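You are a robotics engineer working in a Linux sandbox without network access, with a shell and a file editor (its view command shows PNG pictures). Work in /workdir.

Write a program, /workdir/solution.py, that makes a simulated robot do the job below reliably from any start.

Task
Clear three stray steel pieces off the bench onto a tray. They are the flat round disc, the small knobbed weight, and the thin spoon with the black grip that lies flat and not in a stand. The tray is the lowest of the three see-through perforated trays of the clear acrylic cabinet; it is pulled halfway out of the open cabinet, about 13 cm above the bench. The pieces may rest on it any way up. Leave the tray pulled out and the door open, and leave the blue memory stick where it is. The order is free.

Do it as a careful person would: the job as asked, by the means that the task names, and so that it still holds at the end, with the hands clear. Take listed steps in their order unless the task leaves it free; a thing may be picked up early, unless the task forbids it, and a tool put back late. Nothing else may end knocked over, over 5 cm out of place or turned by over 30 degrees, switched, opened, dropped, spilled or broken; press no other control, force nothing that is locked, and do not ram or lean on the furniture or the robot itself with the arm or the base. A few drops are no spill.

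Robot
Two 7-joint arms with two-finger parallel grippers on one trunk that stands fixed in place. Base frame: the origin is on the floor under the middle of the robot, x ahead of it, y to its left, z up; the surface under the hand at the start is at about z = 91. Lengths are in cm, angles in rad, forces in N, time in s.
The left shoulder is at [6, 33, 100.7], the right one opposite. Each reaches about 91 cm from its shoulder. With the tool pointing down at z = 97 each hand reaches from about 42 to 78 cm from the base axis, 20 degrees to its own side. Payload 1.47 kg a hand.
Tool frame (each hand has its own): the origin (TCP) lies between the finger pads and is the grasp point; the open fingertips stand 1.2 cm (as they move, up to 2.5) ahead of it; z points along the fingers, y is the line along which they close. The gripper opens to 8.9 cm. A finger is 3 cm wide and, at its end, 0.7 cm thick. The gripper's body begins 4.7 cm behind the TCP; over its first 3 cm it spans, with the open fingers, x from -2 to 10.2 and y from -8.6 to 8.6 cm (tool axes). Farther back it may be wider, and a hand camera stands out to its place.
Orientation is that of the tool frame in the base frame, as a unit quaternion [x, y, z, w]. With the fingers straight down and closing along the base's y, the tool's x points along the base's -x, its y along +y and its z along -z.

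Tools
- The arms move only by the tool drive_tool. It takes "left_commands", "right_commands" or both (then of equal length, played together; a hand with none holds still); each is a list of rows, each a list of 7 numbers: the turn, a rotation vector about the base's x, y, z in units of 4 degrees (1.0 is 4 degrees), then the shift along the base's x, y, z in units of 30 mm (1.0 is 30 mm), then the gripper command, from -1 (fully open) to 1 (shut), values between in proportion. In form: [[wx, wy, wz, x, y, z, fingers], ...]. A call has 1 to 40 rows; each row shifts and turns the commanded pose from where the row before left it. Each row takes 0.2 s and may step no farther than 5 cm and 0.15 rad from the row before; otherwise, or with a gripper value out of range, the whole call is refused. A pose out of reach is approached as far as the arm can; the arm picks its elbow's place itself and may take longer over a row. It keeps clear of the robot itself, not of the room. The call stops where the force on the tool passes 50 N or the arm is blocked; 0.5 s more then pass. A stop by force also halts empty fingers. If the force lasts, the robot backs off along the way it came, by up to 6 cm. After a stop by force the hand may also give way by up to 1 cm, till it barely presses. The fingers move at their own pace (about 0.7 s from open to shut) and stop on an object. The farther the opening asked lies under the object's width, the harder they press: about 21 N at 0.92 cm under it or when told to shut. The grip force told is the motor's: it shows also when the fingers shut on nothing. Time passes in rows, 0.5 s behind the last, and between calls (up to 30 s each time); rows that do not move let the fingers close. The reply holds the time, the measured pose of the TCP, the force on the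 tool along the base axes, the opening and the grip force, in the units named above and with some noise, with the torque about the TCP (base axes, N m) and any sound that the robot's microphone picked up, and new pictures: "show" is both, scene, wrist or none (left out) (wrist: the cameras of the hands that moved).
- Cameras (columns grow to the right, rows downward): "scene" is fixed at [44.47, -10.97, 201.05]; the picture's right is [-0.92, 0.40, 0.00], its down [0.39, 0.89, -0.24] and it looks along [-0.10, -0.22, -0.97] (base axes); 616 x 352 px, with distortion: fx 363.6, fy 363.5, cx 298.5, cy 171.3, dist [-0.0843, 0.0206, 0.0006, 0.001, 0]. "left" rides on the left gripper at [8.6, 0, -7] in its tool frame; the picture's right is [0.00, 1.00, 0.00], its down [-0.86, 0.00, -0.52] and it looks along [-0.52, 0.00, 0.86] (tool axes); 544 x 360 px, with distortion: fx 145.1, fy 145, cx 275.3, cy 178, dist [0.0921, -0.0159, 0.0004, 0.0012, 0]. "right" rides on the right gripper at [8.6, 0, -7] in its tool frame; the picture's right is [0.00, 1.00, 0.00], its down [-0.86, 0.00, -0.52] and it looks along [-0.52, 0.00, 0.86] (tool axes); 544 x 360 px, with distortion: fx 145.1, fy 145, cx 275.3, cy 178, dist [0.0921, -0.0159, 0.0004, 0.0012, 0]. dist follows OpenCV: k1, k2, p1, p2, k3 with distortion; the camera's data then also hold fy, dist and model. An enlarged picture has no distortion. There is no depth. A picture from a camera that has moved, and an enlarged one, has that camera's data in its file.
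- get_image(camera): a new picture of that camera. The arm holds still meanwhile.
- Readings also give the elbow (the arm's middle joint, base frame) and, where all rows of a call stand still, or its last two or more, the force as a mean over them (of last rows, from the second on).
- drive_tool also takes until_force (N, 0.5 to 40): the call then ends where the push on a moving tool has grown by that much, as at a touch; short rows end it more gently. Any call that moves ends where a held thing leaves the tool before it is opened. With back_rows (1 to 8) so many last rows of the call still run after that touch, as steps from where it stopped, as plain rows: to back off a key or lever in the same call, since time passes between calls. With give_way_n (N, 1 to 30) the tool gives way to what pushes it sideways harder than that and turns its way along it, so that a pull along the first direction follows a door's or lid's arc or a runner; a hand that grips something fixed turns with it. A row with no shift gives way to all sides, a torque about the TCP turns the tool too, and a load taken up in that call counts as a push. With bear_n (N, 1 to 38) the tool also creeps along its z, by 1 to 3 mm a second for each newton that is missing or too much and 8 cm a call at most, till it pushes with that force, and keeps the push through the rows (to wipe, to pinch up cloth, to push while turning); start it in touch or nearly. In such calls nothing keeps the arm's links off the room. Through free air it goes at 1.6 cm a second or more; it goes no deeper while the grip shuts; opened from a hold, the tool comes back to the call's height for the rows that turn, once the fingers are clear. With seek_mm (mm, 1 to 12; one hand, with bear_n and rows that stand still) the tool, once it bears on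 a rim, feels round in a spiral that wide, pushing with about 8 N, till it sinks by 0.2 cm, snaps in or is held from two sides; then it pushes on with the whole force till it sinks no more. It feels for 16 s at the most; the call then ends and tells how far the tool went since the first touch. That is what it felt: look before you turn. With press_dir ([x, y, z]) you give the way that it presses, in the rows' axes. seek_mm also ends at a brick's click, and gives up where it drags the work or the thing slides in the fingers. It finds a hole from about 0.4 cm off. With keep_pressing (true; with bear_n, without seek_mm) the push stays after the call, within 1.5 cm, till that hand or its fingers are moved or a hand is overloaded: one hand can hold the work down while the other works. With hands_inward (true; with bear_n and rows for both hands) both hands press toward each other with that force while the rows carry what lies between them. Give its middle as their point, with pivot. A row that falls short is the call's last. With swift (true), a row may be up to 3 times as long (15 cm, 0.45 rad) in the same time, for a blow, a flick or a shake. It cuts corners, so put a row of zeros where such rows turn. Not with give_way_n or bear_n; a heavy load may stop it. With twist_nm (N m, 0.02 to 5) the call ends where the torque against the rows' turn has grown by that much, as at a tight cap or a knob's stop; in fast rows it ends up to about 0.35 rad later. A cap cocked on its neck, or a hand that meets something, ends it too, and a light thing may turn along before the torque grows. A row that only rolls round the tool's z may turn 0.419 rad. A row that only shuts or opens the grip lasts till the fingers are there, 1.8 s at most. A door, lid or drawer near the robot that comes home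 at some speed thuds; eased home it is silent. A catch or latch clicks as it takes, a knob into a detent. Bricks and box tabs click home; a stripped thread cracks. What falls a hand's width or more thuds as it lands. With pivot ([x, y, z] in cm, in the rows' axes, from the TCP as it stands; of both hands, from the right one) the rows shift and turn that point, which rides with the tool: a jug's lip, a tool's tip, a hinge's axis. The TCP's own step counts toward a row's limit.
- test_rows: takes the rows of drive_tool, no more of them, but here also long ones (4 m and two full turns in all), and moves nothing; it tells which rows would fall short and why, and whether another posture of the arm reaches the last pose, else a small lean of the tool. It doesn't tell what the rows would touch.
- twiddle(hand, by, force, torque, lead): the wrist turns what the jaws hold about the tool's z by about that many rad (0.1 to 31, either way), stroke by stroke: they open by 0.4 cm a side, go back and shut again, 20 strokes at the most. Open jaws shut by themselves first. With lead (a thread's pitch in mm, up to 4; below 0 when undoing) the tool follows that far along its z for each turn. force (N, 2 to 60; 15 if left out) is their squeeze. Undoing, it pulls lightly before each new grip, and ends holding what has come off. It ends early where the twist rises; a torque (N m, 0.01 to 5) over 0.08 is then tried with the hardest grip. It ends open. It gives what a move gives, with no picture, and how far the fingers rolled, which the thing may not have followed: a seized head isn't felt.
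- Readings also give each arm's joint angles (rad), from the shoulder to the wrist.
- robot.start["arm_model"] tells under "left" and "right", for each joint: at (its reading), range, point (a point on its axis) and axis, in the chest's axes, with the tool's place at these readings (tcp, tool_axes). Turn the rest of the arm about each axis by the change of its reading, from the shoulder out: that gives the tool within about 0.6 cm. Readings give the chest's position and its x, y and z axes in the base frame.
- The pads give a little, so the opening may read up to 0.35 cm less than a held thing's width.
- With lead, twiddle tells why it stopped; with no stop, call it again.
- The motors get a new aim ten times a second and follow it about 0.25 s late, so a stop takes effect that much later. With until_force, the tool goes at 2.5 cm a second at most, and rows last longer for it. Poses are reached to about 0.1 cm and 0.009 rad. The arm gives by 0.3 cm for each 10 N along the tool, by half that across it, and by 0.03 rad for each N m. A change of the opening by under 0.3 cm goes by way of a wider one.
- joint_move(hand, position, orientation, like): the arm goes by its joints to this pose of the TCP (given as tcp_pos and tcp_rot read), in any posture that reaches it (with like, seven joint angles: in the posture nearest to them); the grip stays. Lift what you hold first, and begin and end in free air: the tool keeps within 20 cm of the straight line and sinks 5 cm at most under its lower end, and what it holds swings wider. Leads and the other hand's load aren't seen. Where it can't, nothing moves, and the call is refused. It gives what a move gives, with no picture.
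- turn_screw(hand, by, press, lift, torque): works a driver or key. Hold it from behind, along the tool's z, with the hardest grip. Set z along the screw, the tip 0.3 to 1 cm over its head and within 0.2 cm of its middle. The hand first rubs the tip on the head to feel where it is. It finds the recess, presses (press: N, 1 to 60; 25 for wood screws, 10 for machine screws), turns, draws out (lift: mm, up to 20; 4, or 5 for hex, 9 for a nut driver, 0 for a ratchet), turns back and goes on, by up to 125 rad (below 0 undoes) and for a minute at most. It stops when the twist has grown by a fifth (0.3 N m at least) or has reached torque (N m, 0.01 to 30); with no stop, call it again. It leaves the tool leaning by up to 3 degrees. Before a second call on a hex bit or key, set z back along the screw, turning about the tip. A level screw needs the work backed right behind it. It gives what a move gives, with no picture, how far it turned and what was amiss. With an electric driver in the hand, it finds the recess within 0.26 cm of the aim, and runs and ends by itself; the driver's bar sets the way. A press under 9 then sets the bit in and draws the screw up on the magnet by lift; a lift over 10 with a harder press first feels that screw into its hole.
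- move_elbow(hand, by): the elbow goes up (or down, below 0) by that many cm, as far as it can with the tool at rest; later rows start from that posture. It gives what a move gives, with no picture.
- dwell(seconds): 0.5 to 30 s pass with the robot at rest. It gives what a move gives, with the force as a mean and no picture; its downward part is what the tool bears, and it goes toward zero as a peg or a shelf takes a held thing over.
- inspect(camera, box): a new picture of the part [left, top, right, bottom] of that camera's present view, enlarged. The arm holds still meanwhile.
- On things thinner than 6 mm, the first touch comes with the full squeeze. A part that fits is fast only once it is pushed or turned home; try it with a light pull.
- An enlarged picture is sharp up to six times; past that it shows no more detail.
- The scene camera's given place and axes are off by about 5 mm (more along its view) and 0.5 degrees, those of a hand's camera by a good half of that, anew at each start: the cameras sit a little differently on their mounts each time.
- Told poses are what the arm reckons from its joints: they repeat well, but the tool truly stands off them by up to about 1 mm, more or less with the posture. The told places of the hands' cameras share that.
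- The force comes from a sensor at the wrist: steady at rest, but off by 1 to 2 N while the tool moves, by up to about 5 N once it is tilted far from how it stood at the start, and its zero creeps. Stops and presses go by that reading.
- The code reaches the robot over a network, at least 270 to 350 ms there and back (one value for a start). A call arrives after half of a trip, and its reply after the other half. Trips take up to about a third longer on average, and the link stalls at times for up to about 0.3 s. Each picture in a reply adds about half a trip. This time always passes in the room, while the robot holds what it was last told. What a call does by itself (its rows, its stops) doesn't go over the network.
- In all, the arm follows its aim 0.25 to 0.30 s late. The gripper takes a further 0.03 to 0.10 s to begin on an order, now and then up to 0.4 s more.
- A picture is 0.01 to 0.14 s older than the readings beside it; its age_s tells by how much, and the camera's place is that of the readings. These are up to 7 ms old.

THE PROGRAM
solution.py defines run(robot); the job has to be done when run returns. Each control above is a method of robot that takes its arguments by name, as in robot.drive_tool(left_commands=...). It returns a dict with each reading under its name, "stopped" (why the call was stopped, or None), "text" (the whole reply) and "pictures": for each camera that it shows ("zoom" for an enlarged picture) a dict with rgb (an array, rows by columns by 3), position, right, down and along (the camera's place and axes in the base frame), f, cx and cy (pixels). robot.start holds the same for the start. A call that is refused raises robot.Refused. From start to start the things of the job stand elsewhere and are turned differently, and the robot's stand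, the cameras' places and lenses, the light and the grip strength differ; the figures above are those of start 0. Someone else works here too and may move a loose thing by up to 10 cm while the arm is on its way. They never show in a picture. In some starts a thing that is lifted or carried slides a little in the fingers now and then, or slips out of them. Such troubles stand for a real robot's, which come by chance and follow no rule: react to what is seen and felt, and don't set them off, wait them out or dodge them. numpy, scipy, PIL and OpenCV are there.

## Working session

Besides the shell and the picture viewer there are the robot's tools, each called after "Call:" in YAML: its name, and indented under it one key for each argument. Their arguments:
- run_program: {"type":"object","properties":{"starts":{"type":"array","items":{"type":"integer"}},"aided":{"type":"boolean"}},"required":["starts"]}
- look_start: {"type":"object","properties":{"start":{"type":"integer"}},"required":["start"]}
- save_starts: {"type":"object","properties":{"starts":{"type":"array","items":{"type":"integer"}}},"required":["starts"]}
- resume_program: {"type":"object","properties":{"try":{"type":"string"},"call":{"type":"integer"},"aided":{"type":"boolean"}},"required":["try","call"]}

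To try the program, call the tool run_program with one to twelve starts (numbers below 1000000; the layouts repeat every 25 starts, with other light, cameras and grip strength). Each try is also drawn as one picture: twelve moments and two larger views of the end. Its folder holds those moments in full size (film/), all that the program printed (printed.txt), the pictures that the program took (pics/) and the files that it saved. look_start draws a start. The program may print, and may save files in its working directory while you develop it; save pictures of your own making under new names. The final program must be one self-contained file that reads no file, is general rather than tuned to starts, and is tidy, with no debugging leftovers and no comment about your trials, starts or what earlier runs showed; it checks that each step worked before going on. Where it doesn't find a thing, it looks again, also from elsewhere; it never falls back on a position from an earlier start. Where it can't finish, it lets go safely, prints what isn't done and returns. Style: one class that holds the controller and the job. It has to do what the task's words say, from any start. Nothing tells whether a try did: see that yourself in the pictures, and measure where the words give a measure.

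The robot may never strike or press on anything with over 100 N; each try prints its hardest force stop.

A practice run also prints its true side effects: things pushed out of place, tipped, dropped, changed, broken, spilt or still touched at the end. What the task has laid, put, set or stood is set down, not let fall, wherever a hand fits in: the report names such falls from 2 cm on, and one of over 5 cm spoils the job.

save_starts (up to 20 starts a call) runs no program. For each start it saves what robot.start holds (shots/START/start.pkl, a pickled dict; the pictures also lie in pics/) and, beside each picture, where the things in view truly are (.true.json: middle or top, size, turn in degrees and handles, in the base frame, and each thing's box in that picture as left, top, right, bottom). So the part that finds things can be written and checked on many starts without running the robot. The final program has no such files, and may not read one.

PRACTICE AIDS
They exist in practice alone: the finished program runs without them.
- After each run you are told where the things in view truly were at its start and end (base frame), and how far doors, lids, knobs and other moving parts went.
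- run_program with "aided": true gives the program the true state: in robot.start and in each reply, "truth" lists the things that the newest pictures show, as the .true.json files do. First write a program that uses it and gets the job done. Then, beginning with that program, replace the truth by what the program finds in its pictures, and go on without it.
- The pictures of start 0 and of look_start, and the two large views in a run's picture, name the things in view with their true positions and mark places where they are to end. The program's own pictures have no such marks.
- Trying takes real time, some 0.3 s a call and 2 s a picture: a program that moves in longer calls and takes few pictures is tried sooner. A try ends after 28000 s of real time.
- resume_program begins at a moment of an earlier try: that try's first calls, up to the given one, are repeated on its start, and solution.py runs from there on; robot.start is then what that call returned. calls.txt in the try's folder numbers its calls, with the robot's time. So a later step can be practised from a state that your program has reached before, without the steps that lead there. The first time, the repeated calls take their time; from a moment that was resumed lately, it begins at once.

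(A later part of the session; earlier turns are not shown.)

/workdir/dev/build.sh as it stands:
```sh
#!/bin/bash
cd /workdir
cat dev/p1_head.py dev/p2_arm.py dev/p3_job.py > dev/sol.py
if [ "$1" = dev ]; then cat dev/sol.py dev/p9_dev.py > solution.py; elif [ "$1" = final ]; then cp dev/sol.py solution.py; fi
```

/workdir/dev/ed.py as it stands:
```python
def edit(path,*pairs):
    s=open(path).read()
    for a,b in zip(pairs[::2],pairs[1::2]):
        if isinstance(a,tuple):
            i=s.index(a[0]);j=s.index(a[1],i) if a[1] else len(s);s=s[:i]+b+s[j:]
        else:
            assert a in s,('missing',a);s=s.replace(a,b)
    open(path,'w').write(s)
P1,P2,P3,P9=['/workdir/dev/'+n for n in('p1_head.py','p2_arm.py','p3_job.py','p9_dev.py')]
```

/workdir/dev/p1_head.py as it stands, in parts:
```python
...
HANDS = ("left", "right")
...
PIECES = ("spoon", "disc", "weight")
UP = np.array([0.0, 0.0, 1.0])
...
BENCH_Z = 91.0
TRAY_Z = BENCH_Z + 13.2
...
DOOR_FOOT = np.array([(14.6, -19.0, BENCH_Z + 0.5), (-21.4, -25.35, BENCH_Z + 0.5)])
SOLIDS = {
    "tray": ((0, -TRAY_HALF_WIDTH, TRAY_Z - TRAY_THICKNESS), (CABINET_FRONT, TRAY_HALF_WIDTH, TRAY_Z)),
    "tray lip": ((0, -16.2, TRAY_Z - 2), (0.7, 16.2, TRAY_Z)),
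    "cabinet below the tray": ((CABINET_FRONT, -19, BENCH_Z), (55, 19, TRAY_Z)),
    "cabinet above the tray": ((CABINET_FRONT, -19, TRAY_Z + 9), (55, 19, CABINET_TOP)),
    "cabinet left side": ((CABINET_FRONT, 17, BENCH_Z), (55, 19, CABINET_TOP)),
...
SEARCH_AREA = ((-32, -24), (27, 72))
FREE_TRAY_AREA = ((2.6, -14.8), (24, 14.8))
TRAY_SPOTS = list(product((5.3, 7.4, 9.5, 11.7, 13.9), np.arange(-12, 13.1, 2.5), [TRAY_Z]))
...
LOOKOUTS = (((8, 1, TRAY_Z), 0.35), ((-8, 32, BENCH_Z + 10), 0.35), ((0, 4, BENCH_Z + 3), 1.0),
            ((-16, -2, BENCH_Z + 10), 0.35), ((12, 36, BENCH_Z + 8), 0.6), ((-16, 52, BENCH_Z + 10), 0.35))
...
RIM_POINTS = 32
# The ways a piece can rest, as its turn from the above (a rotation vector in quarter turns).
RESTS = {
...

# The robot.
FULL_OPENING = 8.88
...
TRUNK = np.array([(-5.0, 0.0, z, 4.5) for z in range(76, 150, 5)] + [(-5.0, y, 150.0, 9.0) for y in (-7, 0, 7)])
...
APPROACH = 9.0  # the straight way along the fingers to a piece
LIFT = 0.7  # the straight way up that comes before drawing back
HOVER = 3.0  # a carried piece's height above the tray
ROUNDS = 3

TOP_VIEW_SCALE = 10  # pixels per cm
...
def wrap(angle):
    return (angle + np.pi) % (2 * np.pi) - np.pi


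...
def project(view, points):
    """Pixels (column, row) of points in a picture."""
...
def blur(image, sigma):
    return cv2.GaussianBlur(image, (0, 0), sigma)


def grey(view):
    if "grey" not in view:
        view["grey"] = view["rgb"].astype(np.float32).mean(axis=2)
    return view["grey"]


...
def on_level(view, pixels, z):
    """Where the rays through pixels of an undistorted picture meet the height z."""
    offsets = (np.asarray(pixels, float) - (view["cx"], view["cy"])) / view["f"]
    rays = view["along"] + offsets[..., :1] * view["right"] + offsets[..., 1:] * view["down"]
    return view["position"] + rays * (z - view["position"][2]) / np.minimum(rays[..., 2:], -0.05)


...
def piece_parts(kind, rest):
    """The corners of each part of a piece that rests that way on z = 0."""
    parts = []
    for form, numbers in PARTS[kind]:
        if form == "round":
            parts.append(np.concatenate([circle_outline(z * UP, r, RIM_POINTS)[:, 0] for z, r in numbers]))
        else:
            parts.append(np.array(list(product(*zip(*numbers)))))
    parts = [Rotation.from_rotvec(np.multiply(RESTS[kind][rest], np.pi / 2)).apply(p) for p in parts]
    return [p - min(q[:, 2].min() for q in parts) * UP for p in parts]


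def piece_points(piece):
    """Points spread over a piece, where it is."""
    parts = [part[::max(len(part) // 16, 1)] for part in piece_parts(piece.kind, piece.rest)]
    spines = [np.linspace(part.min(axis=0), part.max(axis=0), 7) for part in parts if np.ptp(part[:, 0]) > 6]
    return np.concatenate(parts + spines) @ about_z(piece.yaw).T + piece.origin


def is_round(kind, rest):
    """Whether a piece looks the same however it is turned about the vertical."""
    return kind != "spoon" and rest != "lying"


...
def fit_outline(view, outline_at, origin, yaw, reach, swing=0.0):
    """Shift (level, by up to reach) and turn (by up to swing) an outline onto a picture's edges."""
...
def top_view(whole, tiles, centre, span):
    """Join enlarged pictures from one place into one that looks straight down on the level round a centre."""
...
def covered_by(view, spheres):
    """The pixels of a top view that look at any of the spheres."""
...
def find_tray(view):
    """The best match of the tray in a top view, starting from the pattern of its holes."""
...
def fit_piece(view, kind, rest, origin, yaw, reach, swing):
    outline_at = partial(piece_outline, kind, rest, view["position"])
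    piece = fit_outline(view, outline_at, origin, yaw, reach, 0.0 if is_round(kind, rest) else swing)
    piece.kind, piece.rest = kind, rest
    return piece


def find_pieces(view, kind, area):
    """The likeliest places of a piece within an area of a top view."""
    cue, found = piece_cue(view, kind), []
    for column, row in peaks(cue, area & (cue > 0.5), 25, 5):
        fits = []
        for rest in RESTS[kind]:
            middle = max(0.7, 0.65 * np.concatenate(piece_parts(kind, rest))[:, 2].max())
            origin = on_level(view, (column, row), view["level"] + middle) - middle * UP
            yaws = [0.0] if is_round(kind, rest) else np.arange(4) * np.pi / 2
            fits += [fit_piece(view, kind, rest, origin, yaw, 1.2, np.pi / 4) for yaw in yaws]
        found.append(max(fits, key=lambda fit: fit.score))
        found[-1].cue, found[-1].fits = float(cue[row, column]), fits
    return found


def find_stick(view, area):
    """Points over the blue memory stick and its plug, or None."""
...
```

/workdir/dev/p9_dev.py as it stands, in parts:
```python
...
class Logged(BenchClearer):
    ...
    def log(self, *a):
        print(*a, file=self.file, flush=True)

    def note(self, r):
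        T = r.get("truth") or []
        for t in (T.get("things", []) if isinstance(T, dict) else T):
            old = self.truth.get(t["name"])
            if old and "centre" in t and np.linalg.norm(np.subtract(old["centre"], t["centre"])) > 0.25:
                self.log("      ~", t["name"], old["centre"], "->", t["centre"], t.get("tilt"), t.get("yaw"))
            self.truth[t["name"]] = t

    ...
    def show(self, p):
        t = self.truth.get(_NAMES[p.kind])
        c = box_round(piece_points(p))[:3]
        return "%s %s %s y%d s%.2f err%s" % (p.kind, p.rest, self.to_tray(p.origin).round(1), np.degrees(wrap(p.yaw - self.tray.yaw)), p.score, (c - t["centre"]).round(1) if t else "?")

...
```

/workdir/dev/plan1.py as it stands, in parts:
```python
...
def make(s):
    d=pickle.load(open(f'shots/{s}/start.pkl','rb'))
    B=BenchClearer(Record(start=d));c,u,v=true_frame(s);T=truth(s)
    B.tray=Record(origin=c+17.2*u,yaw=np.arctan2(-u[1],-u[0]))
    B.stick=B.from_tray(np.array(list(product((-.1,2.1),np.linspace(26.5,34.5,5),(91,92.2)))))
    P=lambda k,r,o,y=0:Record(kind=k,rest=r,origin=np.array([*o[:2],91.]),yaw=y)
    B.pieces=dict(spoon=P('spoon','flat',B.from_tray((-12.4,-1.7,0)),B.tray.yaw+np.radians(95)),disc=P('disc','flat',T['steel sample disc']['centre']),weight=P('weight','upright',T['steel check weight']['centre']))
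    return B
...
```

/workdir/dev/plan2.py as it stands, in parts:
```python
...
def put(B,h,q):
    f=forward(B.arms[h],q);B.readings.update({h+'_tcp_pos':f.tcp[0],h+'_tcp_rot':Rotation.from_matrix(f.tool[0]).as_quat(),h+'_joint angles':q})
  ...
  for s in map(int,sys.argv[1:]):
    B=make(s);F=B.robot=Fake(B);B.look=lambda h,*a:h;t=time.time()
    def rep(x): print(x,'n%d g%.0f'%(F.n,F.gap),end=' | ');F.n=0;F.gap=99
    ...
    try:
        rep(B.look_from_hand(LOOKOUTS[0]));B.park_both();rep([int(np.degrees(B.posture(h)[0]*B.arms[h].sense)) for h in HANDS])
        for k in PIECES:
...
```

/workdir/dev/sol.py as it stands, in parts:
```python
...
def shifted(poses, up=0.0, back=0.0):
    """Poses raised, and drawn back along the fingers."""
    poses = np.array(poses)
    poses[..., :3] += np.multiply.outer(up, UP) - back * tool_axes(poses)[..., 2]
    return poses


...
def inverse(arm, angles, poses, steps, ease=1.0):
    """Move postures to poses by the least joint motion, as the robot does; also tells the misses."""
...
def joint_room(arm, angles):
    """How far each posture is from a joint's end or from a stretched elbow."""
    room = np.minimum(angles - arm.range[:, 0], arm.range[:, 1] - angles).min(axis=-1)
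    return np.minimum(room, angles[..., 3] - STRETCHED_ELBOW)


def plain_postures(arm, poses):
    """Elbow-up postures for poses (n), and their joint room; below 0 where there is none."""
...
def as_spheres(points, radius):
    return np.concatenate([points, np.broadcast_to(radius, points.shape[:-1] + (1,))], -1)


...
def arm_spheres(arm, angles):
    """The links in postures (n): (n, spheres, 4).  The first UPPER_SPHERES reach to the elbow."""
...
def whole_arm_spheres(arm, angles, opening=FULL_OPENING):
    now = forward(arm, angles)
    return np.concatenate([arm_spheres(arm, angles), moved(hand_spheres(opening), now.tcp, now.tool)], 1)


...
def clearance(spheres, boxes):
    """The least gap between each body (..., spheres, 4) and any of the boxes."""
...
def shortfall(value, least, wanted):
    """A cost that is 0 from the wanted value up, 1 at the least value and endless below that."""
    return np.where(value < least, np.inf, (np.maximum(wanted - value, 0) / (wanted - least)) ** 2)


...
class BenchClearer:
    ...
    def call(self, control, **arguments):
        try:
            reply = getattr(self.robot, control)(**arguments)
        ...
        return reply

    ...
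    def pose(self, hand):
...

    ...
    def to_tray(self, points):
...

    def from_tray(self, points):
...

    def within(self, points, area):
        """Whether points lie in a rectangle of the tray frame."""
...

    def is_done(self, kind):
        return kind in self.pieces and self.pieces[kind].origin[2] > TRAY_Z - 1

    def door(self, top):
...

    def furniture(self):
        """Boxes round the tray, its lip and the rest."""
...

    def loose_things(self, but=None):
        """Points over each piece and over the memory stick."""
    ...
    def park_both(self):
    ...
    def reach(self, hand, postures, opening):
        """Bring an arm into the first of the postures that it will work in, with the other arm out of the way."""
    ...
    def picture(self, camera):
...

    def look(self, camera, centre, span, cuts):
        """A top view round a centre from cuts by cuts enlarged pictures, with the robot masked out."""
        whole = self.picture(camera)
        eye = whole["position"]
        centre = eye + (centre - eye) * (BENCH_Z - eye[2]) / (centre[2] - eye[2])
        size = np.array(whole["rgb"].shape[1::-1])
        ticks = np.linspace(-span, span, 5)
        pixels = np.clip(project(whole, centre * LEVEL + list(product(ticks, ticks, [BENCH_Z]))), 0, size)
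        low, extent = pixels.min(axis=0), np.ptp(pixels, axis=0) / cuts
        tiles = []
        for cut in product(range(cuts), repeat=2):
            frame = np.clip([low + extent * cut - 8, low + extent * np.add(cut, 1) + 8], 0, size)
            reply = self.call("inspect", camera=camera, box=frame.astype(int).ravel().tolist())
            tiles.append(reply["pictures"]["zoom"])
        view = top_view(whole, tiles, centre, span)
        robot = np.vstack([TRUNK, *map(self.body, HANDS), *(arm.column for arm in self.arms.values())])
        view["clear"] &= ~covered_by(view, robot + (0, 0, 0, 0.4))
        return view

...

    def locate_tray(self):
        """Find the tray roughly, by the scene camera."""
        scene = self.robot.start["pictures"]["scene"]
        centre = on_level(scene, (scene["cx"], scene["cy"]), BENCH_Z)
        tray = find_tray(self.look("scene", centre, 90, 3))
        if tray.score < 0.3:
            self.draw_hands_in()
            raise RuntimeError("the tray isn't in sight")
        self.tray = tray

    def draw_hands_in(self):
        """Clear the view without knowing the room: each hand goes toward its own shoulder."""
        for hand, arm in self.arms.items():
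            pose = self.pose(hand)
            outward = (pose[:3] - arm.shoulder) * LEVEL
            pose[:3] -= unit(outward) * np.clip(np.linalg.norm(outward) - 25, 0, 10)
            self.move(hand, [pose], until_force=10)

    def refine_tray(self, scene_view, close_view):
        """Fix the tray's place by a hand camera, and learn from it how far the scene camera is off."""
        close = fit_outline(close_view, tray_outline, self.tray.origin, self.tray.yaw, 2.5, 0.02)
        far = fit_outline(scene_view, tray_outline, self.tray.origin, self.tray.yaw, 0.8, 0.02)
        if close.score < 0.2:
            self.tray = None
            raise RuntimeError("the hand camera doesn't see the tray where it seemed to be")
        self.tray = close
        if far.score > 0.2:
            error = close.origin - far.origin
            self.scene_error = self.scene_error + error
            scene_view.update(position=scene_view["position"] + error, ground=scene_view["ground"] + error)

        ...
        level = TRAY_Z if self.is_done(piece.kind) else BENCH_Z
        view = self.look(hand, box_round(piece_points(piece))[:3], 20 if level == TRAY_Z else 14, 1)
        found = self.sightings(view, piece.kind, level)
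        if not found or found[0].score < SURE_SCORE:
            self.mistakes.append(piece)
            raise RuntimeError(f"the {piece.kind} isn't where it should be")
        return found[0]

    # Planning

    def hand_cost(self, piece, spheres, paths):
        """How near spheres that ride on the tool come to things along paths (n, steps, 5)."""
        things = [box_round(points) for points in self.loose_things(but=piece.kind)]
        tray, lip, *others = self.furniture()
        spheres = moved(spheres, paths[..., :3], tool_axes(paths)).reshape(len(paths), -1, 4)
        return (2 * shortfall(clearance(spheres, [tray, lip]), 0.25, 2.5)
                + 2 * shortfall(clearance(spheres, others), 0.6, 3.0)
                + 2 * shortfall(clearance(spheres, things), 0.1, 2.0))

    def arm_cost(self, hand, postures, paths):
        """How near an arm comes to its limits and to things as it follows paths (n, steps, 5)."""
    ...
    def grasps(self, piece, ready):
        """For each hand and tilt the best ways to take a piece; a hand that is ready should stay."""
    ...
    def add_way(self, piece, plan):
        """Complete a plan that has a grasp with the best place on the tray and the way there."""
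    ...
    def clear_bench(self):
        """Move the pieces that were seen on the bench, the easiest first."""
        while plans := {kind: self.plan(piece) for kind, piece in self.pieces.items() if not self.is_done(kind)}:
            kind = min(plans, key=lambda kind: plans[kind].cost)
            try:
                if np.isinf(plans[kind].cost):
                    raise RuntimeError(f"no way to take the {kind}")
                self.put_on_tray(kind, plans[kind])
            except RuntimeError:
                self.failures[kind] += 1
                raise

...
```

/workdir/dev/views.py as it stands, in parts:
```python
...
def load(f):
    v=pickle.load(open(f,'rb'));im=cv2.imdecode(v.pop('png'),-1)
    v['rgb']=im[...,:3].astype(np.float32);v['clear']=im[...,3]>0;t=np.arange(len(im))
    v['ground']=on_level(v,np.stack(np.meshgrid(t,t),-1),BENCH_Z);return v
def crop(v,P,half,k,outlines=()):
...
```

```bash
cd /workdir/dev && cat > /tmp/ed1.py <<'E'
import sys;sys.path.insert(0,'/workdir/dev')
from ed import *
edit(P1,('# The ways a piece can rest','# The robot.'),'''# The ways a piece can rest: its turn from the above (a rotation vector in quarter turns), and
# how well mere clutter can match its outline then.  A sighting's score is its lead over that.
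RESTS = {
    "disc": {"flat": Record(turn=(0, 0, 0), clutter=0.4)},
    "weight": {"upright": Record(turn=(0, 0, 0), clutter=0.28), "lying": Record(turn=(0, 1, 0), clutter=0.45)},
    "spoon": {"flat": Record(turn=(0, 0, 0), clutter=0.5), "on edge": Record(turn=(1, 0, 0), clutter=0.55)},
}
SURE_SCORE = 0.12

''',
'np.multiply(RESTS[kind][rest], np.pi / 2)','np.multiply(RESTS[kind][rest].turn, np.pi / 2)',
'''    piece = fit_outline(view, outline_at, origin, yaw, reach, 0.0 if is_round(kind, rest) else swing)
    piece.kind, piece.rest = kind, rest
    return piece
''','''    fit = fit_outline(view, outline_at, origin, yaw, reach, 0.0 if is_round(kind, rest) else swing)
    return Record(kind=kind, rest=rest, origin=fit.origin, yaw=fit.yaw, score=fit.score - RESTS[kind][rest].clutter)
''',
'area & (cue > 0.5), 25, 5)','area & (cue > 0.8), 25, 5)',
'''        found[-1].cue, found[-1].fits = float(cue[row, column]), fits
    return found''','''    return [piece for piece in found if piece.score > 0]''',
'FREE_TRAY_AREA = ((2.6, -14.8), (24, 14.8))','''TRAY_SEARCH_AREA = ((-1, -19), (19, 19))
TRAY_FLOOR = ((2.0, -15.5), (30, 15.5))  # where a piece's middle must be to rest safely
FREE_TRAY_AREA = ((2.6, -14.8), (24, 14.8))''',
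)
edit(P3,
('    def look(self, camera','    def draw_hands_in'),'''    def look(self, camera, cuts, *squares):
        """Top views of level squares (centre, half side), from cuts by cuts enlarged pictures."""
        whole = self.picture(camera)
        size = np.array(whole["rgb"].shape[1::-1])
        grid = np.array(list(product(*[np.linspace(-1, 1, 5)] * 2, [0])))
        pixels = np.clip(project(whole, np.vstack([centre + span * grid for centre, span in squares])), 0, size)
        low, extent = pixels.min(axis=0), np.ptp(pixels, axis=0) / cuts
        tiles = []
        for cut in product(range(cuts), repeat=2):
            frame = np.clip([low + extent * cut - 8, low + extent * np.add(cut, 1) + 8], 0, size)
            reply = self.call("inspect", camera=camera, box=frame.astype(int).ravel().tolist())
            tiles.append(reply["pictures"]["zoom"])
        robot = np.vstack([TRUNK, *map(self.body, HANDS), *(arm.column for arm in self.arms.values())])
        views = [top_view(whole, tiles, *square) for square in squares]
        for view in views:
            view["clear"] &= ~covered_by(view, robot + (0, 0, 0, 0.4))
        return views

    def look_over(self, camera, cuts, spot, span):
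        """Top views of the bench round a spot of the tray frame, and of the tray."""
        return self.look(camera, cuts, (self.from_tray((*spot, BENCH_Z)), span), (self.from_tray((4, 0, TRAY_Z)), 28))

    def look_from_hand(self, target, tilt):
        """Aim a hand camera at a point of the tray frame and look round it; no views if no arm reaches."""
        aim = self.from_tray(target)
        poses = np.array([shifted(np.r_[aim, self.tray.yaw + turn, tilt + more], back=LOOK_DISTANCE)
                          for turn in HEADINGS for more in (0, 0.2, 0.4, 0.6) if tilt + more < 1.3])
        options = []
        for hand, arm in self.arms.items():
            postures, room = plain_postures(arm, poses)
            costs = (shortfall(room, 0.0, 0.1) + self.arm_cost(hand, postures, poses[:, None])
                     + shortfall(clearance(whole_arm_spheres(arm, postures), self.furniture()), 3.5, 8)
                     + 0.5 * np.abs(poses[:, 3] - self.tray.yaw) + poses[:, 4])
            options.append((costs.min(), hand, postures[costs.argmin()]))
        cost, hand, posture = min(options, key=lambda option: option[0])
        if np.isinf(cost):
            return []
        self.reach(hand, [posture], FULL_OPENING)
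        return self.look_over(hand, 2, target[:2], 34)

    def locate_tray(self):
        """Find the tray roughly, by the scene camera."""
        scene = self.robot.start["pictures"]["scene"]
        centre = on_level(scene, (scene["cx"], scene["cy"]), TRAY_Z)
        tray = find_tray(*self.look("scene", 3, (centre, 80)))
        if tray.score < 0.3:
            self.draw_hands_in()
            raise RuntimeError("the tray isn't in sight")
        self.tray = tray

''',
('    def refine_tray','    # Planning'),'''    def refine_tray(self, scene_views, close_views):
        """Fix the tray's place by a hand camera, and learn from it how far the scene camera is off."""
        close = fit_outline(close_views[1], tray_outline, self.tray.origin, self.tray.yaw, 2.5, 0.02)
        far = fit_outline(scene_views[1], tray_outline, self.tray.origin, self.tray.yaw, 0.8, 0.02)
        if close.score < 0.2:
            self.tray = None
            raise RuntimeError("the hand camera doesn't see the tray where it seemed to be")
        self.tray = close
        if far.score > 0.2:
            error = close.origin - far.origin
            self.scene_error = self.scene_error + error
            for view in scene_views:
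                view.update(position=view["position"] + error, ground=view["ground"] + error)

    def search_area(self, view):
        """The pixels of a top view in which something could lie on the bench, or on the tray."""
        if view["level"] == TRAY_Z:
            return view["clear"] & self.within(view["ground"], TRAY_SEARCH_AREA)
        area = view["clear"] & self.within(view["ground"], SEARCH_AREA)
        for name in ("cabinet below the tray", "cabinet right side", "balance"):
            area &= ~self.within(view["ground"], SOLIDS[name])
        bright = blur(grey(view), 3) > 0.6 * np.percentile(np.r_[0, grey(view)[view["clear"]]], 75)
        return area & (blur(np.float32(bright | ~view["clear"]), 2 * TOP_VIEW_SCALE) > 0.35)

    def sightings(self, view, kind):
        """What looks like a piece of that kind in a view, but for known things."""
        known = as_spheres(np.vstack([np.empty((0, 3)), *self.loose_things(but=kind)]), 1.0)
        return find_pieces(view, kind, self.search_area(view) & ~covered_by(view, known))

    def identify(self, scene_views, hand_views):
        """Work out where the memory stick and the pieces are: views from several places must agree best."""
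        sticks = (find_stick(view, self.search_area(view)) for view in (scene_views + hand_views)[::2])
        self.stick = next((stick for stick in sticks if stick is not None), self.stick)
        self.pieces = {}
        for kind in PIECES:
            from_afar, from_near = ([piece for view in views for piece in self.sightings(view, kind)]
                                    for views in (scene_views, hand_views))
            found = from_near + [piece for piece in from_afar if not is_up(piece)]
            for piece in found:
                piece.evidence = sum(other.score for other in from_afar + from_near if is_same(piece, other))
                piece.evidence /= 2 ** sum(is_same(piece, mistake) for mistake in self.mistakes)
            if found:
                self.pieces[kind] = max(found, key=lambda piece: (piece.evidence, piece.score))

    def survey(self):
        """Look over the tray and the bench; from further places too while a piece isn't clearly seen."""
        if self.tray is None:
            self.locate_tray()
        hand_views = self.look_from_hand(*LOOKOUTS[0])
        if not hand_views:
            raise RuntimeError("the tray is out of reach")
        self.park_both()
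        scene_views = self.look_over("scene", 3, (-3, 22), 56)
        self.refine_tray(scene_views, hand_views)
        self.identify(scene_views, hand_views)
        for lookout in LOOKOUTS[1:]:
            if sum(piece.evidence > SURE_SCORE for piece in self.pieces.values()) == len(PIECES):
                break
            hand_views += self.look_from_hand(*lookout)
            self.identify(scene_views, hand_views)

    def look_closely(self, hand, piece):
        """Find a piece again by the camera of a hand that stands before it."""
        centre = np.r_[middle(piece)[:2], TRAY_Z if is_up(piece) else BENCH_Z]
        found = self.sightings(*self.look(hand, 1, (centre, 14)), piece.kind)
        found = [other for other in found if other.score > SURE_SCORE or is_same(piece, other)]
        if not found:
            self.mistakes.append(piece)
            raise RuntimeError(f"the {piece.kind} isn't where it should be")
        return max(found, key=lambda other: other.score + SURE_SCORE * is_same(piece, other))

''',
'''        return kind in self.pieces and self.pieces[kind].origin[2] > TRAY_Z - 1
''','''        piece = self.pieces.get(kind)
        return piece is not None and is_up(piece) and self.within(middle(piece), TRAY_FLOOR)
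''',
'''        return (2 * shortfall(clearance(spheres, [tray, lip]), 0.25, 2.5)''','''        return (2 * shortfall(clearance(spheres, [] if is_up(piece) else [tray, lip]), 0.25, 2.5)''',
'''                if np.isinf(plans[kind].cost):
                    raise''','''                if np.isinf(plans[kind].cost):
                    self.mistakes += [self.pieces[kind] for kind in plans]
                    raise''')
edit(P1,'''def is_round(kind, rest):''','''def middle(piece):
    points = piece_points(piece)
    return (points.min(axis=0) + points.max(axis=0)) / 2


def is_up(piece):
    """Whether a piece lies at the height of the tray."""
    return piece.origin[2] > TRAY_Z - 1


def is_same(piece, other):
    return piece.kind == other.kind and np.linalg.norm(piece.origin - other.origin) < 1.5


def is_round(kind, rest):''',
'''            middle = max(0.7, 0.65 * np.concatenate(piece_parts(kind, rest))[:, 2].max())
            origin = on_level(view, (column, row), view["level"] + middle) - middle * UP''',
'''            height = max(0.7, 0.65 * np.concatenate(piece_parts(kind, rest))[:, 2].max())
            origin = on_level(view, (column, row), view["level"] + height) - height * UP''',
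'ROUNDS = 3','LOOK_DISTANCE = 20.0\nROUNDS = 4')
edit(P9,('    def look(self','    def locate_tray'),'''    def look(self, camera, cuts, *squares):
        views = super().look(camera, cuts, *squares)
        self.nv += 1
        for v, tag in zip(views, "ab"):
            d = {k: v[k] for k in ("position", "right", "down", "along", "f", "cx", "cy", "level")}
            d.update(png=cv2.imencode(".png", np.dstack([v["rgb"].clip(0, 255).round(), 255 * v["clear"]]).astype(np.uint8))[1], truth=dict(self.truth), tray=self.tray, camera=camera, cuts=cuts)
            pickle.dump(d, open("view%02d%s.pkl" % (self.nv, tag), "wb"))
        self.log("  view", self.nv, camera, cuts)
        return views

''','''            if old and "centre" in t and''','''            if old and "centre" in t and "vial" not in t["name"] and''',
'p.score, (c','getattr(p, "evidence", p.score), (c')
edit('/workdir/dev/views.py',"-1),BENCH_Z);return v","-1),v.setdefault('level',BENCH_Z));return v")
edit('/workdir/dev/plan2.py','B.look_from_hand(LOOKOUTS[0])','B.look_from_hand(*LOOKOUTS[0])','B.look=lambda h,*a:h','B.look=lambda h,*a:h[0]+"%d/%d"%tuple(np.degrees([wrap(B.pose(h)[3]-B.tray.yaw),B.pose(h)[4]]).round())')
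E
python3 /tmp/ed1.py && ./build.sh && export OMP_NUM_THREADS=1 OPENBLAS_NUM_THREADS=1 && cat > /tmp/l.py <<'E'
import sys;sys.path.insert(0,'/workdir/dev')
from plan2 import *
for s in range(25):
    B=make(s);B.look=lambda h,*a:h[0]+"%d/%d"%tuple(np.degrees([wrap(B.pose(h)[3]-B.tray.yaw),B.pose(h)[4]]).round())
    B.reach=lambda h,q,o:put(B,h,q[0])
    print(s,B.tray.origin[:2],int(np.degrees(B.tray.yaw)),[B.look_from_hand(*l) for l in LOOKOUTS],[B.to_tray(B.pieces[k].origin)[:2] for k in('disc','weight')])
E
python3 /tmp/l.py | sed "s/array//g; s/'//g"
```

```text
0 [ 40.9 -51.1] -49 [r0/20, l0/32, l0/57, l-15/32, l0/57, l0/32] [([-20.6,  34.1]), ([0.2, 8.2])]
1 [70.  -2.2] -3 [l0/43, l0/20, l0/57, l0/20, l0/34, l0/20] [([-21.4,  17.3]), ([-1.9,  3. ])]
2 [65.  -7.2] -3 [l-15/32, l0/20, l0/57, l0/20, l0/34, l0/20] [([-15.5,  16.2]), ([ 0.7, 10.2])]
3 [ 40.9 -58.2] -49 [r0/20, r0/20, l0/57, r0/20, r0/34, l0/32] [([-4.7, 47. ]), ([ 5.6, 23.4])]
4 [70.  -2.2] -3 [l0/43, l0/20, l0/57, l0/20, l0/34, l0/20] [([-14. ,  27.9]), ([-1.7,  6.9])]
5 [70.  -2.2] -3 [l0/43, l0/20, l0/57, l0/20, l0/34, l0/20] [([-8. , 37.8]), ([-18.8,  26.8])]
6 [70.  -7.2] -3 [r0/32, l0/20, l0/57, l0/20, l0/34, l0/20] [([-2. , 22.2]), ([3. , 5.1])]
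7 [70.  -2.2] -3 [l0/43, l0/20, l0/57, l0/20, l0/34, l0/20] [([-6.8, 33.9]), ([-22.8,  32.4])]
8 [65.  -7.2] -3 [l-15/32, l0/20, l0/57, l0/20, l0/34, l0/20] [([-5.3, 20.3]), ([-22.8,  28.7])]
9 [ 50.  -17.2] -3 [l0/32, l0/20, l0/57, r0/20, l0/34, l0/20] [([ 1.5, 21.3]), ([-15.5,  30.3])]
10 [ 45.  -22.2] -3 [r0/20, l0/20, l-15/57, r15/20, l0/34, l0/20] [([ 4.9, 22.6]), ([-24.9,  37.1])]
11 [ 55.  -22.2] -3 [r0/20, l0/20, l0/57, r0/20, l0/34, l0/20] [([ 3.6, 19.7]), ([-6.8, 19.6])]
12 [ 65.  -12.2] -3 [r0/32, l0/20, l0/57, l0/20, l0/34, l0/20] [([-22.1,  46.9]), ([-7.7, 31.3])]
13 [ 70.  -12.2] -3 [r0/32, l0/20, l0/57, r0/20, l0/34, l0/20] [([-13.2,  33.2]), ([-21.2,   8.2])]
14 [ 55.  -22.2] -3 [r0/20, l0/20, l0/57, r0/20, l0/34, l0/20] [([11., 24.]), ([-0.9,  2.2])]
15 [82.9  9.1] 41 [r0/54, l0/20, l0/57, r0/32, l0/34, l0/20] [([12., 33.]), ([ 4.3, 19.9])]
16 [70.  -2.2] -3 [l0/43, l0/20, l0/57, l0/20, l0/34, l0/20] [([-5.4, 20.1]), ([-19.6,  11.6])]
17 [ 44.5 -47.6] -49 [l0/54, l0/32, l0/57, l0/32, l0/57, l0/32] [([-20. ,  53.3]), ([-22.8,  40.4])]
18 [ 50.  -17.2] -3 [l0/32, l0/20, l0/57, r0/20, l0/34, l0/20] [([-23.7,  37.8]), ([ 9.3, 21.3])]
19 [70.  -7.2] -3 [r0/32, l0/20, l0/57, l0/20, l0/34, l0/20] [([-20.7,  10.9]), ([-1.7, 38.4])]
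20 [70.  -7.2] -3 [r0/32, l0/20, l0/57, l0/20, l0/34, l0/20] [([-24.2,  27.6]), ([ 1.1, 21.1])]
21 [ 44.5 -47.6] -49 [l0/54, l0/32, l0/57, l0/32, l0/57, l0/32] [([ 7.4, 39.6]), ([ 3.8, 12.5])]
22 [70.  -7.2] -3 [r0/32, l0/20, l0/57, l0/20, l0/34, l0/20] [([-20.6,  26.5]), ([-3.3,  2.2])]
23 [ 70.  -12.2] -3 [r0/32, l0/20, l0/57, r0/20, l0/34, l0/20] [([-14.5,  21.3]), ([-13.2,  37. ])]
24 [ 40.9 -51.1] -49 [r0/20, l0/32, l0/57, l-15/32, l0/57, l0/32] [([ 3.5, 46. ]), ([-8.5,  8.7])]
```

```bash
cd /workdir/dev && export OMP_NUM_THREADS=1 OPENBLAS_NUM_THREADS=1 && cat > /tmp/l.py <<'E'
import sys;sys.path.insert(0,'/workdir/dev')
from plan2 import *
B=make(17)
for k in ('weight','disc'):
  p=B.pieces[k];print(k,p.origin)
  for pl in sorted(B.grasps(p,None),key=lambda p:p.cost)[::2]:
    c=pl.cost;t=time.time();B.add_way(p,pl)
    print(pl.hand,'h%d t%d'%tuple(np.degrees([wrap(pl.grasp[3]-B.tray.yaw),pl.grasp[4]]).round()),'%.1f %.1f'%(c,pl.cost),B.to_tray(pl.drop[:3]),'h%d'%np.degrees(wrap(pl.drop[3]-B.tray.yaw)),'%.1fs'%(time.time()-t))
E
python3 /tmp/l.py
```

```text
weight [60.  -3.9 91. ]
left h19 t15 0.1 inf [  7.2  -4.2 107.4] h-59 0.3s
left h124 t-15 0.2 inf [  7.2  -4.7 107.4] h-135 0.3s
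left h19 t30 0.2 inf [  6.9  -4.8 107.5] h29 0.3s
left h19 t45 0.5 inf [  6.6  -4.9 107.4] h30 0.3s
left h-86 t-30 0.5 inf [  7.1  -4.  107.5] h119 0.3s
left h19 t0 0.6 inf [  7.4  -4.5 107.1] h135 0.3s
left h19 t55 0.7 inf [  8.5  -4.5 107.2] h0 0.3s
left h94 t63 0.9 inf [  7.1  -3.4 107. ] h-75 0.3s
left h-86 t-45 1.0 inf [  7.   -3.7 107.4] h119 0.3s
right h-26 t15 1.1 inf [  5.   -4.5 107.4] h0 0.3s
right h154 t-15 1.1 inf [  5.   -4.5 107.4] h-179 0.3s
right h-11 t45 1.1 inf [  4.4  -1.8 107.4] h-14 0.3s
right h169 t-15 1.1 inf [  5.   -4.5 107.4] h-180 0.3s
right h64 t0 1.2 5.7 [  7.4   3.  107.1] h135 0.3s
right h4 t30 1.2 inf [  4.7  -4.3 107.5] h-15 0.3s
right h169 t-30 1.3 inf [  4.7  -4.3 107.5] h164 0.3s
left h-86 t-52 1.3 inf [  7.   -3.8 108.3] h119 0.3s
left h94 t75 1.3 inf [  7.1  -3.3 107.8] h-75 0.3s
right h-11 t63 1.3 inf [  4.2  -4.2 107. ] h-14 0.3s
right h-176 t-30 1.4 inf [  4.7  -4.3 107.5] h165 0.3s
right h4 t63 1.5 inf [  4.2  -4.2 107. ] h-14 0.3s
right h4 t70 1.6 inf [  4.1  -4.2 107. ] h-14 0.3s
right h4 t75 1.7 inf [  4.1  -4.2 107.8] h-15 0.3s
right h169 t-52 1.8 inf [  4.5  -1.8 108.3] h164 0.3s
disc [71.6  2.4 91. ]
left h19 t15 0.1 inf [  5.3   3.  106.9] h-59 0.3s
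left h19 t30 0.2 inf [  7.3   3.1 107. ] h-45 0.3s
left h-131 t-15 0.3 inf [  7.4   3.  106.9] h165 0.3s
left h19 t45 0.5 inf [  8.9   3.  107. ] h0 0.3s
left h154 t-30 0.5 inf [  9.4   2.9 107. ] h-150 0.3s
left h34 t55 0.7 inf [  8.8   3.4 106.8] h-30 0.3s
left h-41 t63 0.9 inf [  8.5   2.7 106.7] h15 0.3s
left h139 t-45 1.0 inf [  9.    3.1 107. ] h165 0.3s
right h34 t30 1.1 inf [  5.2   2.9 107. ] h30 0.3s
right h19 t30 1.2 inf [  5.2   2.9 107. ] h30 0.3s
right h19 t55 1.2 inf [  4.5   3.  106.8] h0 0.3s
right h-146 t-30 1.3 4.3 [  7.3   5.6 107. ] h149 0.3s
right h-161 t-30 1.4 inf [  5.2   3.  107. ] h-165 0.3s
right h34 t55 1.6 5.1 [  4.5   3.  106.8] h0 0.3s
right h-86 t-15 1.6 inf [  7.4   5.5 106.9] h149 0.3s
right h34 t63 1.8 5.3 [  4.3   3.  106.7] h0 0.3s
```

View /workdir/runs/011_start17/film.png

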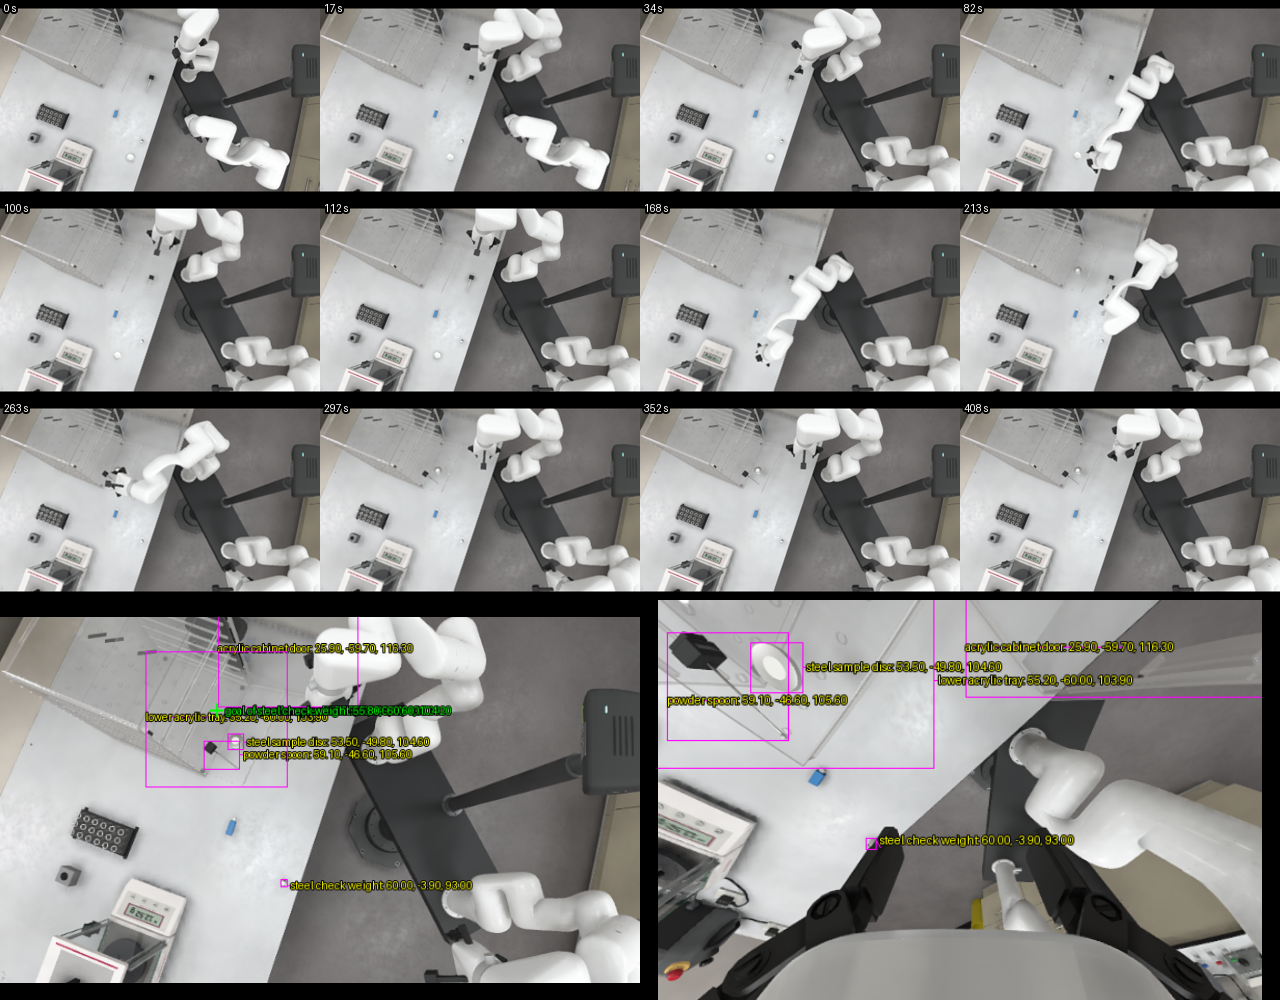

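```bash
cd /workdir/dev && export OMP_NUM_THREADS=1 OPENBLAS_NUM_THREADS=1 && cat > /tmp/l.py <<'E'
import sys;sys.path.insert(0,'/workdir/dev')
from plan2 import *
for s in (0,3,17):
    B=make(s);print(s,B.from_tray(DOOR_FOOT),B.to_tray(B.arms['right'].shoulder))
p=B.pieces['weight'];arm=B.arms['right']
for pl in [q for q in sorted(B.grasps(p,None),key=lambda p:p.cost) if q.hand=='right'][:12:3]:
    B.add_way(p,pl);W=np.vstack([pl.way,pl.drop,shifted(pl.drop,LIFT,APPROACH)]);q=pl.posture[None]
    print('t',np.degrees(pl.grasp[4]))
    for a,b in zip(W,W[1:]):
        for x in np.linspace(a,b,10): q,m=inverse(arm,q,x[None],3)
        L=arm_spheres(arm,q)[0];g=clearance(L[:,None],[B.door(200)])
        print('  ',q[0],'room %.2f'%joint_room(arm,q)[0],'door',g[:10])
E
python3 /tmp/l.py
```

```text
0 [[ 36.2 -74.6  91.5]
 [  7.7 -51.6  91.5]] [-36.6 -14.5 100.7]
3 [[ 36.2 -81.7  91.5]
 [  7.7 -58.7  91.5]] [-41.9  -9.8 100.7]
17 [[ 39.8 -71.1  91.5]
 [ 11.3 -48.1  91.5]] [-36.3 -19.5 100.7]
t 14.999999999999998
   [ 0.6  0.7  0.   0.9 -0.2  1.7  1.9] room 0.37 door [12.8 15.3  7.1 13.9 22.4 26.1 18.  22.2 27.8 30.9]
   [ 0.7  0.9 -0.1  0.3 -0.2  2.   1.8] room -0.21 door [14.5 18.   8.1 14.5 26.  29.6 21.3 25.4 29.9 33.2]
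   [ 0.3 -0.4 -0.6  2.  -0.4  1.2  0.7] room 1.12 door [ 9.8 10.8  5.1 12.9  6.7 10.1  8.1 11.6  0.9  4.9]
   [ 0.3 -0.4 -0.6  2.1 -0.4  1.2  0.7] room 1.03 door [ 9.8 10.9  5.1 13.   6.9 10.1  8.3 11.6  0.9  4.7]
   [ 0.3 -0.5 -0.6  1.9 -0.4  1.4  0.7] room 1.27 door [ 9.9 11.   5.1 13.   7.  10.9  8.2 12.2  1.9  6.2]
t 14.999999999999998
   [ 0.6  0.5  0.   1.1 -0.3  1.5  1.7] room 0.59 door [11.8 13.8  6.7 13.6 19.8 23.8 15.7 20.3 25.4 28.8]
   [ 0.7  0.6 -0.   0.8 -0.3  1.8  1.6] room 0.23 door [12.7 15.1  7.1 13.9 22.  25.8 17.7 22.  26.7 29.9]
   [ 0.2 -0.4 -0.5  2.  -0.3  1.2  0.6] room 1.11 door [10.2 11.4  5.6 13.1  7.6 11.   8.9 12.4  1.7  6.1]
   [ 0.2 -0.4 -0.5  2.1 -0.4  1.1  0.6] room 1.03 door [10.3 11.4  5.6 13.2  7.7 11.   9.  12.4  1.6  5.9]
   [ 0.2 -0.4 -0.5  1.9 -0.3  1.4  0.6] room 1.27 door [10.4 11.6  5.6 13.2  8.  11.8  9.1 13.   2.8  7.3]
t -14.999999999999998
   [ 0.6  0.5  0.   1.1 -0.3  1.5 -1.4] room 0.59 door [11.8 13.8  6.7 13.6 19.8 23.8 15.7 20.3 25.4 28.8]
   [ 0.7  0.6 -0.   0.8 -0.3  1.8 -1.5] room 0.23 door [12.7 15.1  7.1 13.9 22.  25.8 17.7 22.  26.7 29.9]
   [ 0.2 -0.4 -0.5  2.  -0.3  1.2 -2.5] room 0.53 door [10.2 11.4  5.6 13.1  7.6 11.   8.9 12.4  1.7  6.1]
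   [ 0.2 -0.4 -0.5  2.1 -0.4  1.1 -2.5] room 0.55 door [10.3 11.4  5.6 13.2  7.7 11.   9.  12.4  1.6  5.9]
   [ 0.2 -0.4 -0.5  1.9 -0.3  1.4 -2.5] room 0.54 door [10.4 11.6  5.6 13.2  8.  11.8  9.1 13.   2.8  7.3]
t 55.0
   [ 1.   0.8  0.   1.  -0.9  1.8  2. ] room 0.45 door [15.6 19.3  9.6 14.8 28.3 30.9 23.5 26.5 34.5 36.8]
   [ 1.   0.9 -0.1  0.5 -0.9  2.   1.7] room -0.01 door [16.7 20.8 10.2 15.2 30.2 32.8 25.3 28.3 35.3 37.7]
   [ 0.5 -0.6 -0.5  2.4 -1.3  1.2  1.7] room 0.73 door [ 9.7 11.1  4.8 12.7  7.7 12.4  8.3 13.2  2.   7.4]
   [ 0.5 -0.6 -0.5  2.5 -1.3  1.1  1.7] room 0.68 door [ 9.7 11.   4.8 12.7  7.5 12.1  8.1 13.   1.7  7. ]
   [ 0.5 -0.7 -0.3  2.4 -1.1  1.4  1.7] room 0.73 door [ 9.7 11.1  4.7 12.6  8.4 14.1  8.4 14.4  3.7 10.3]
```

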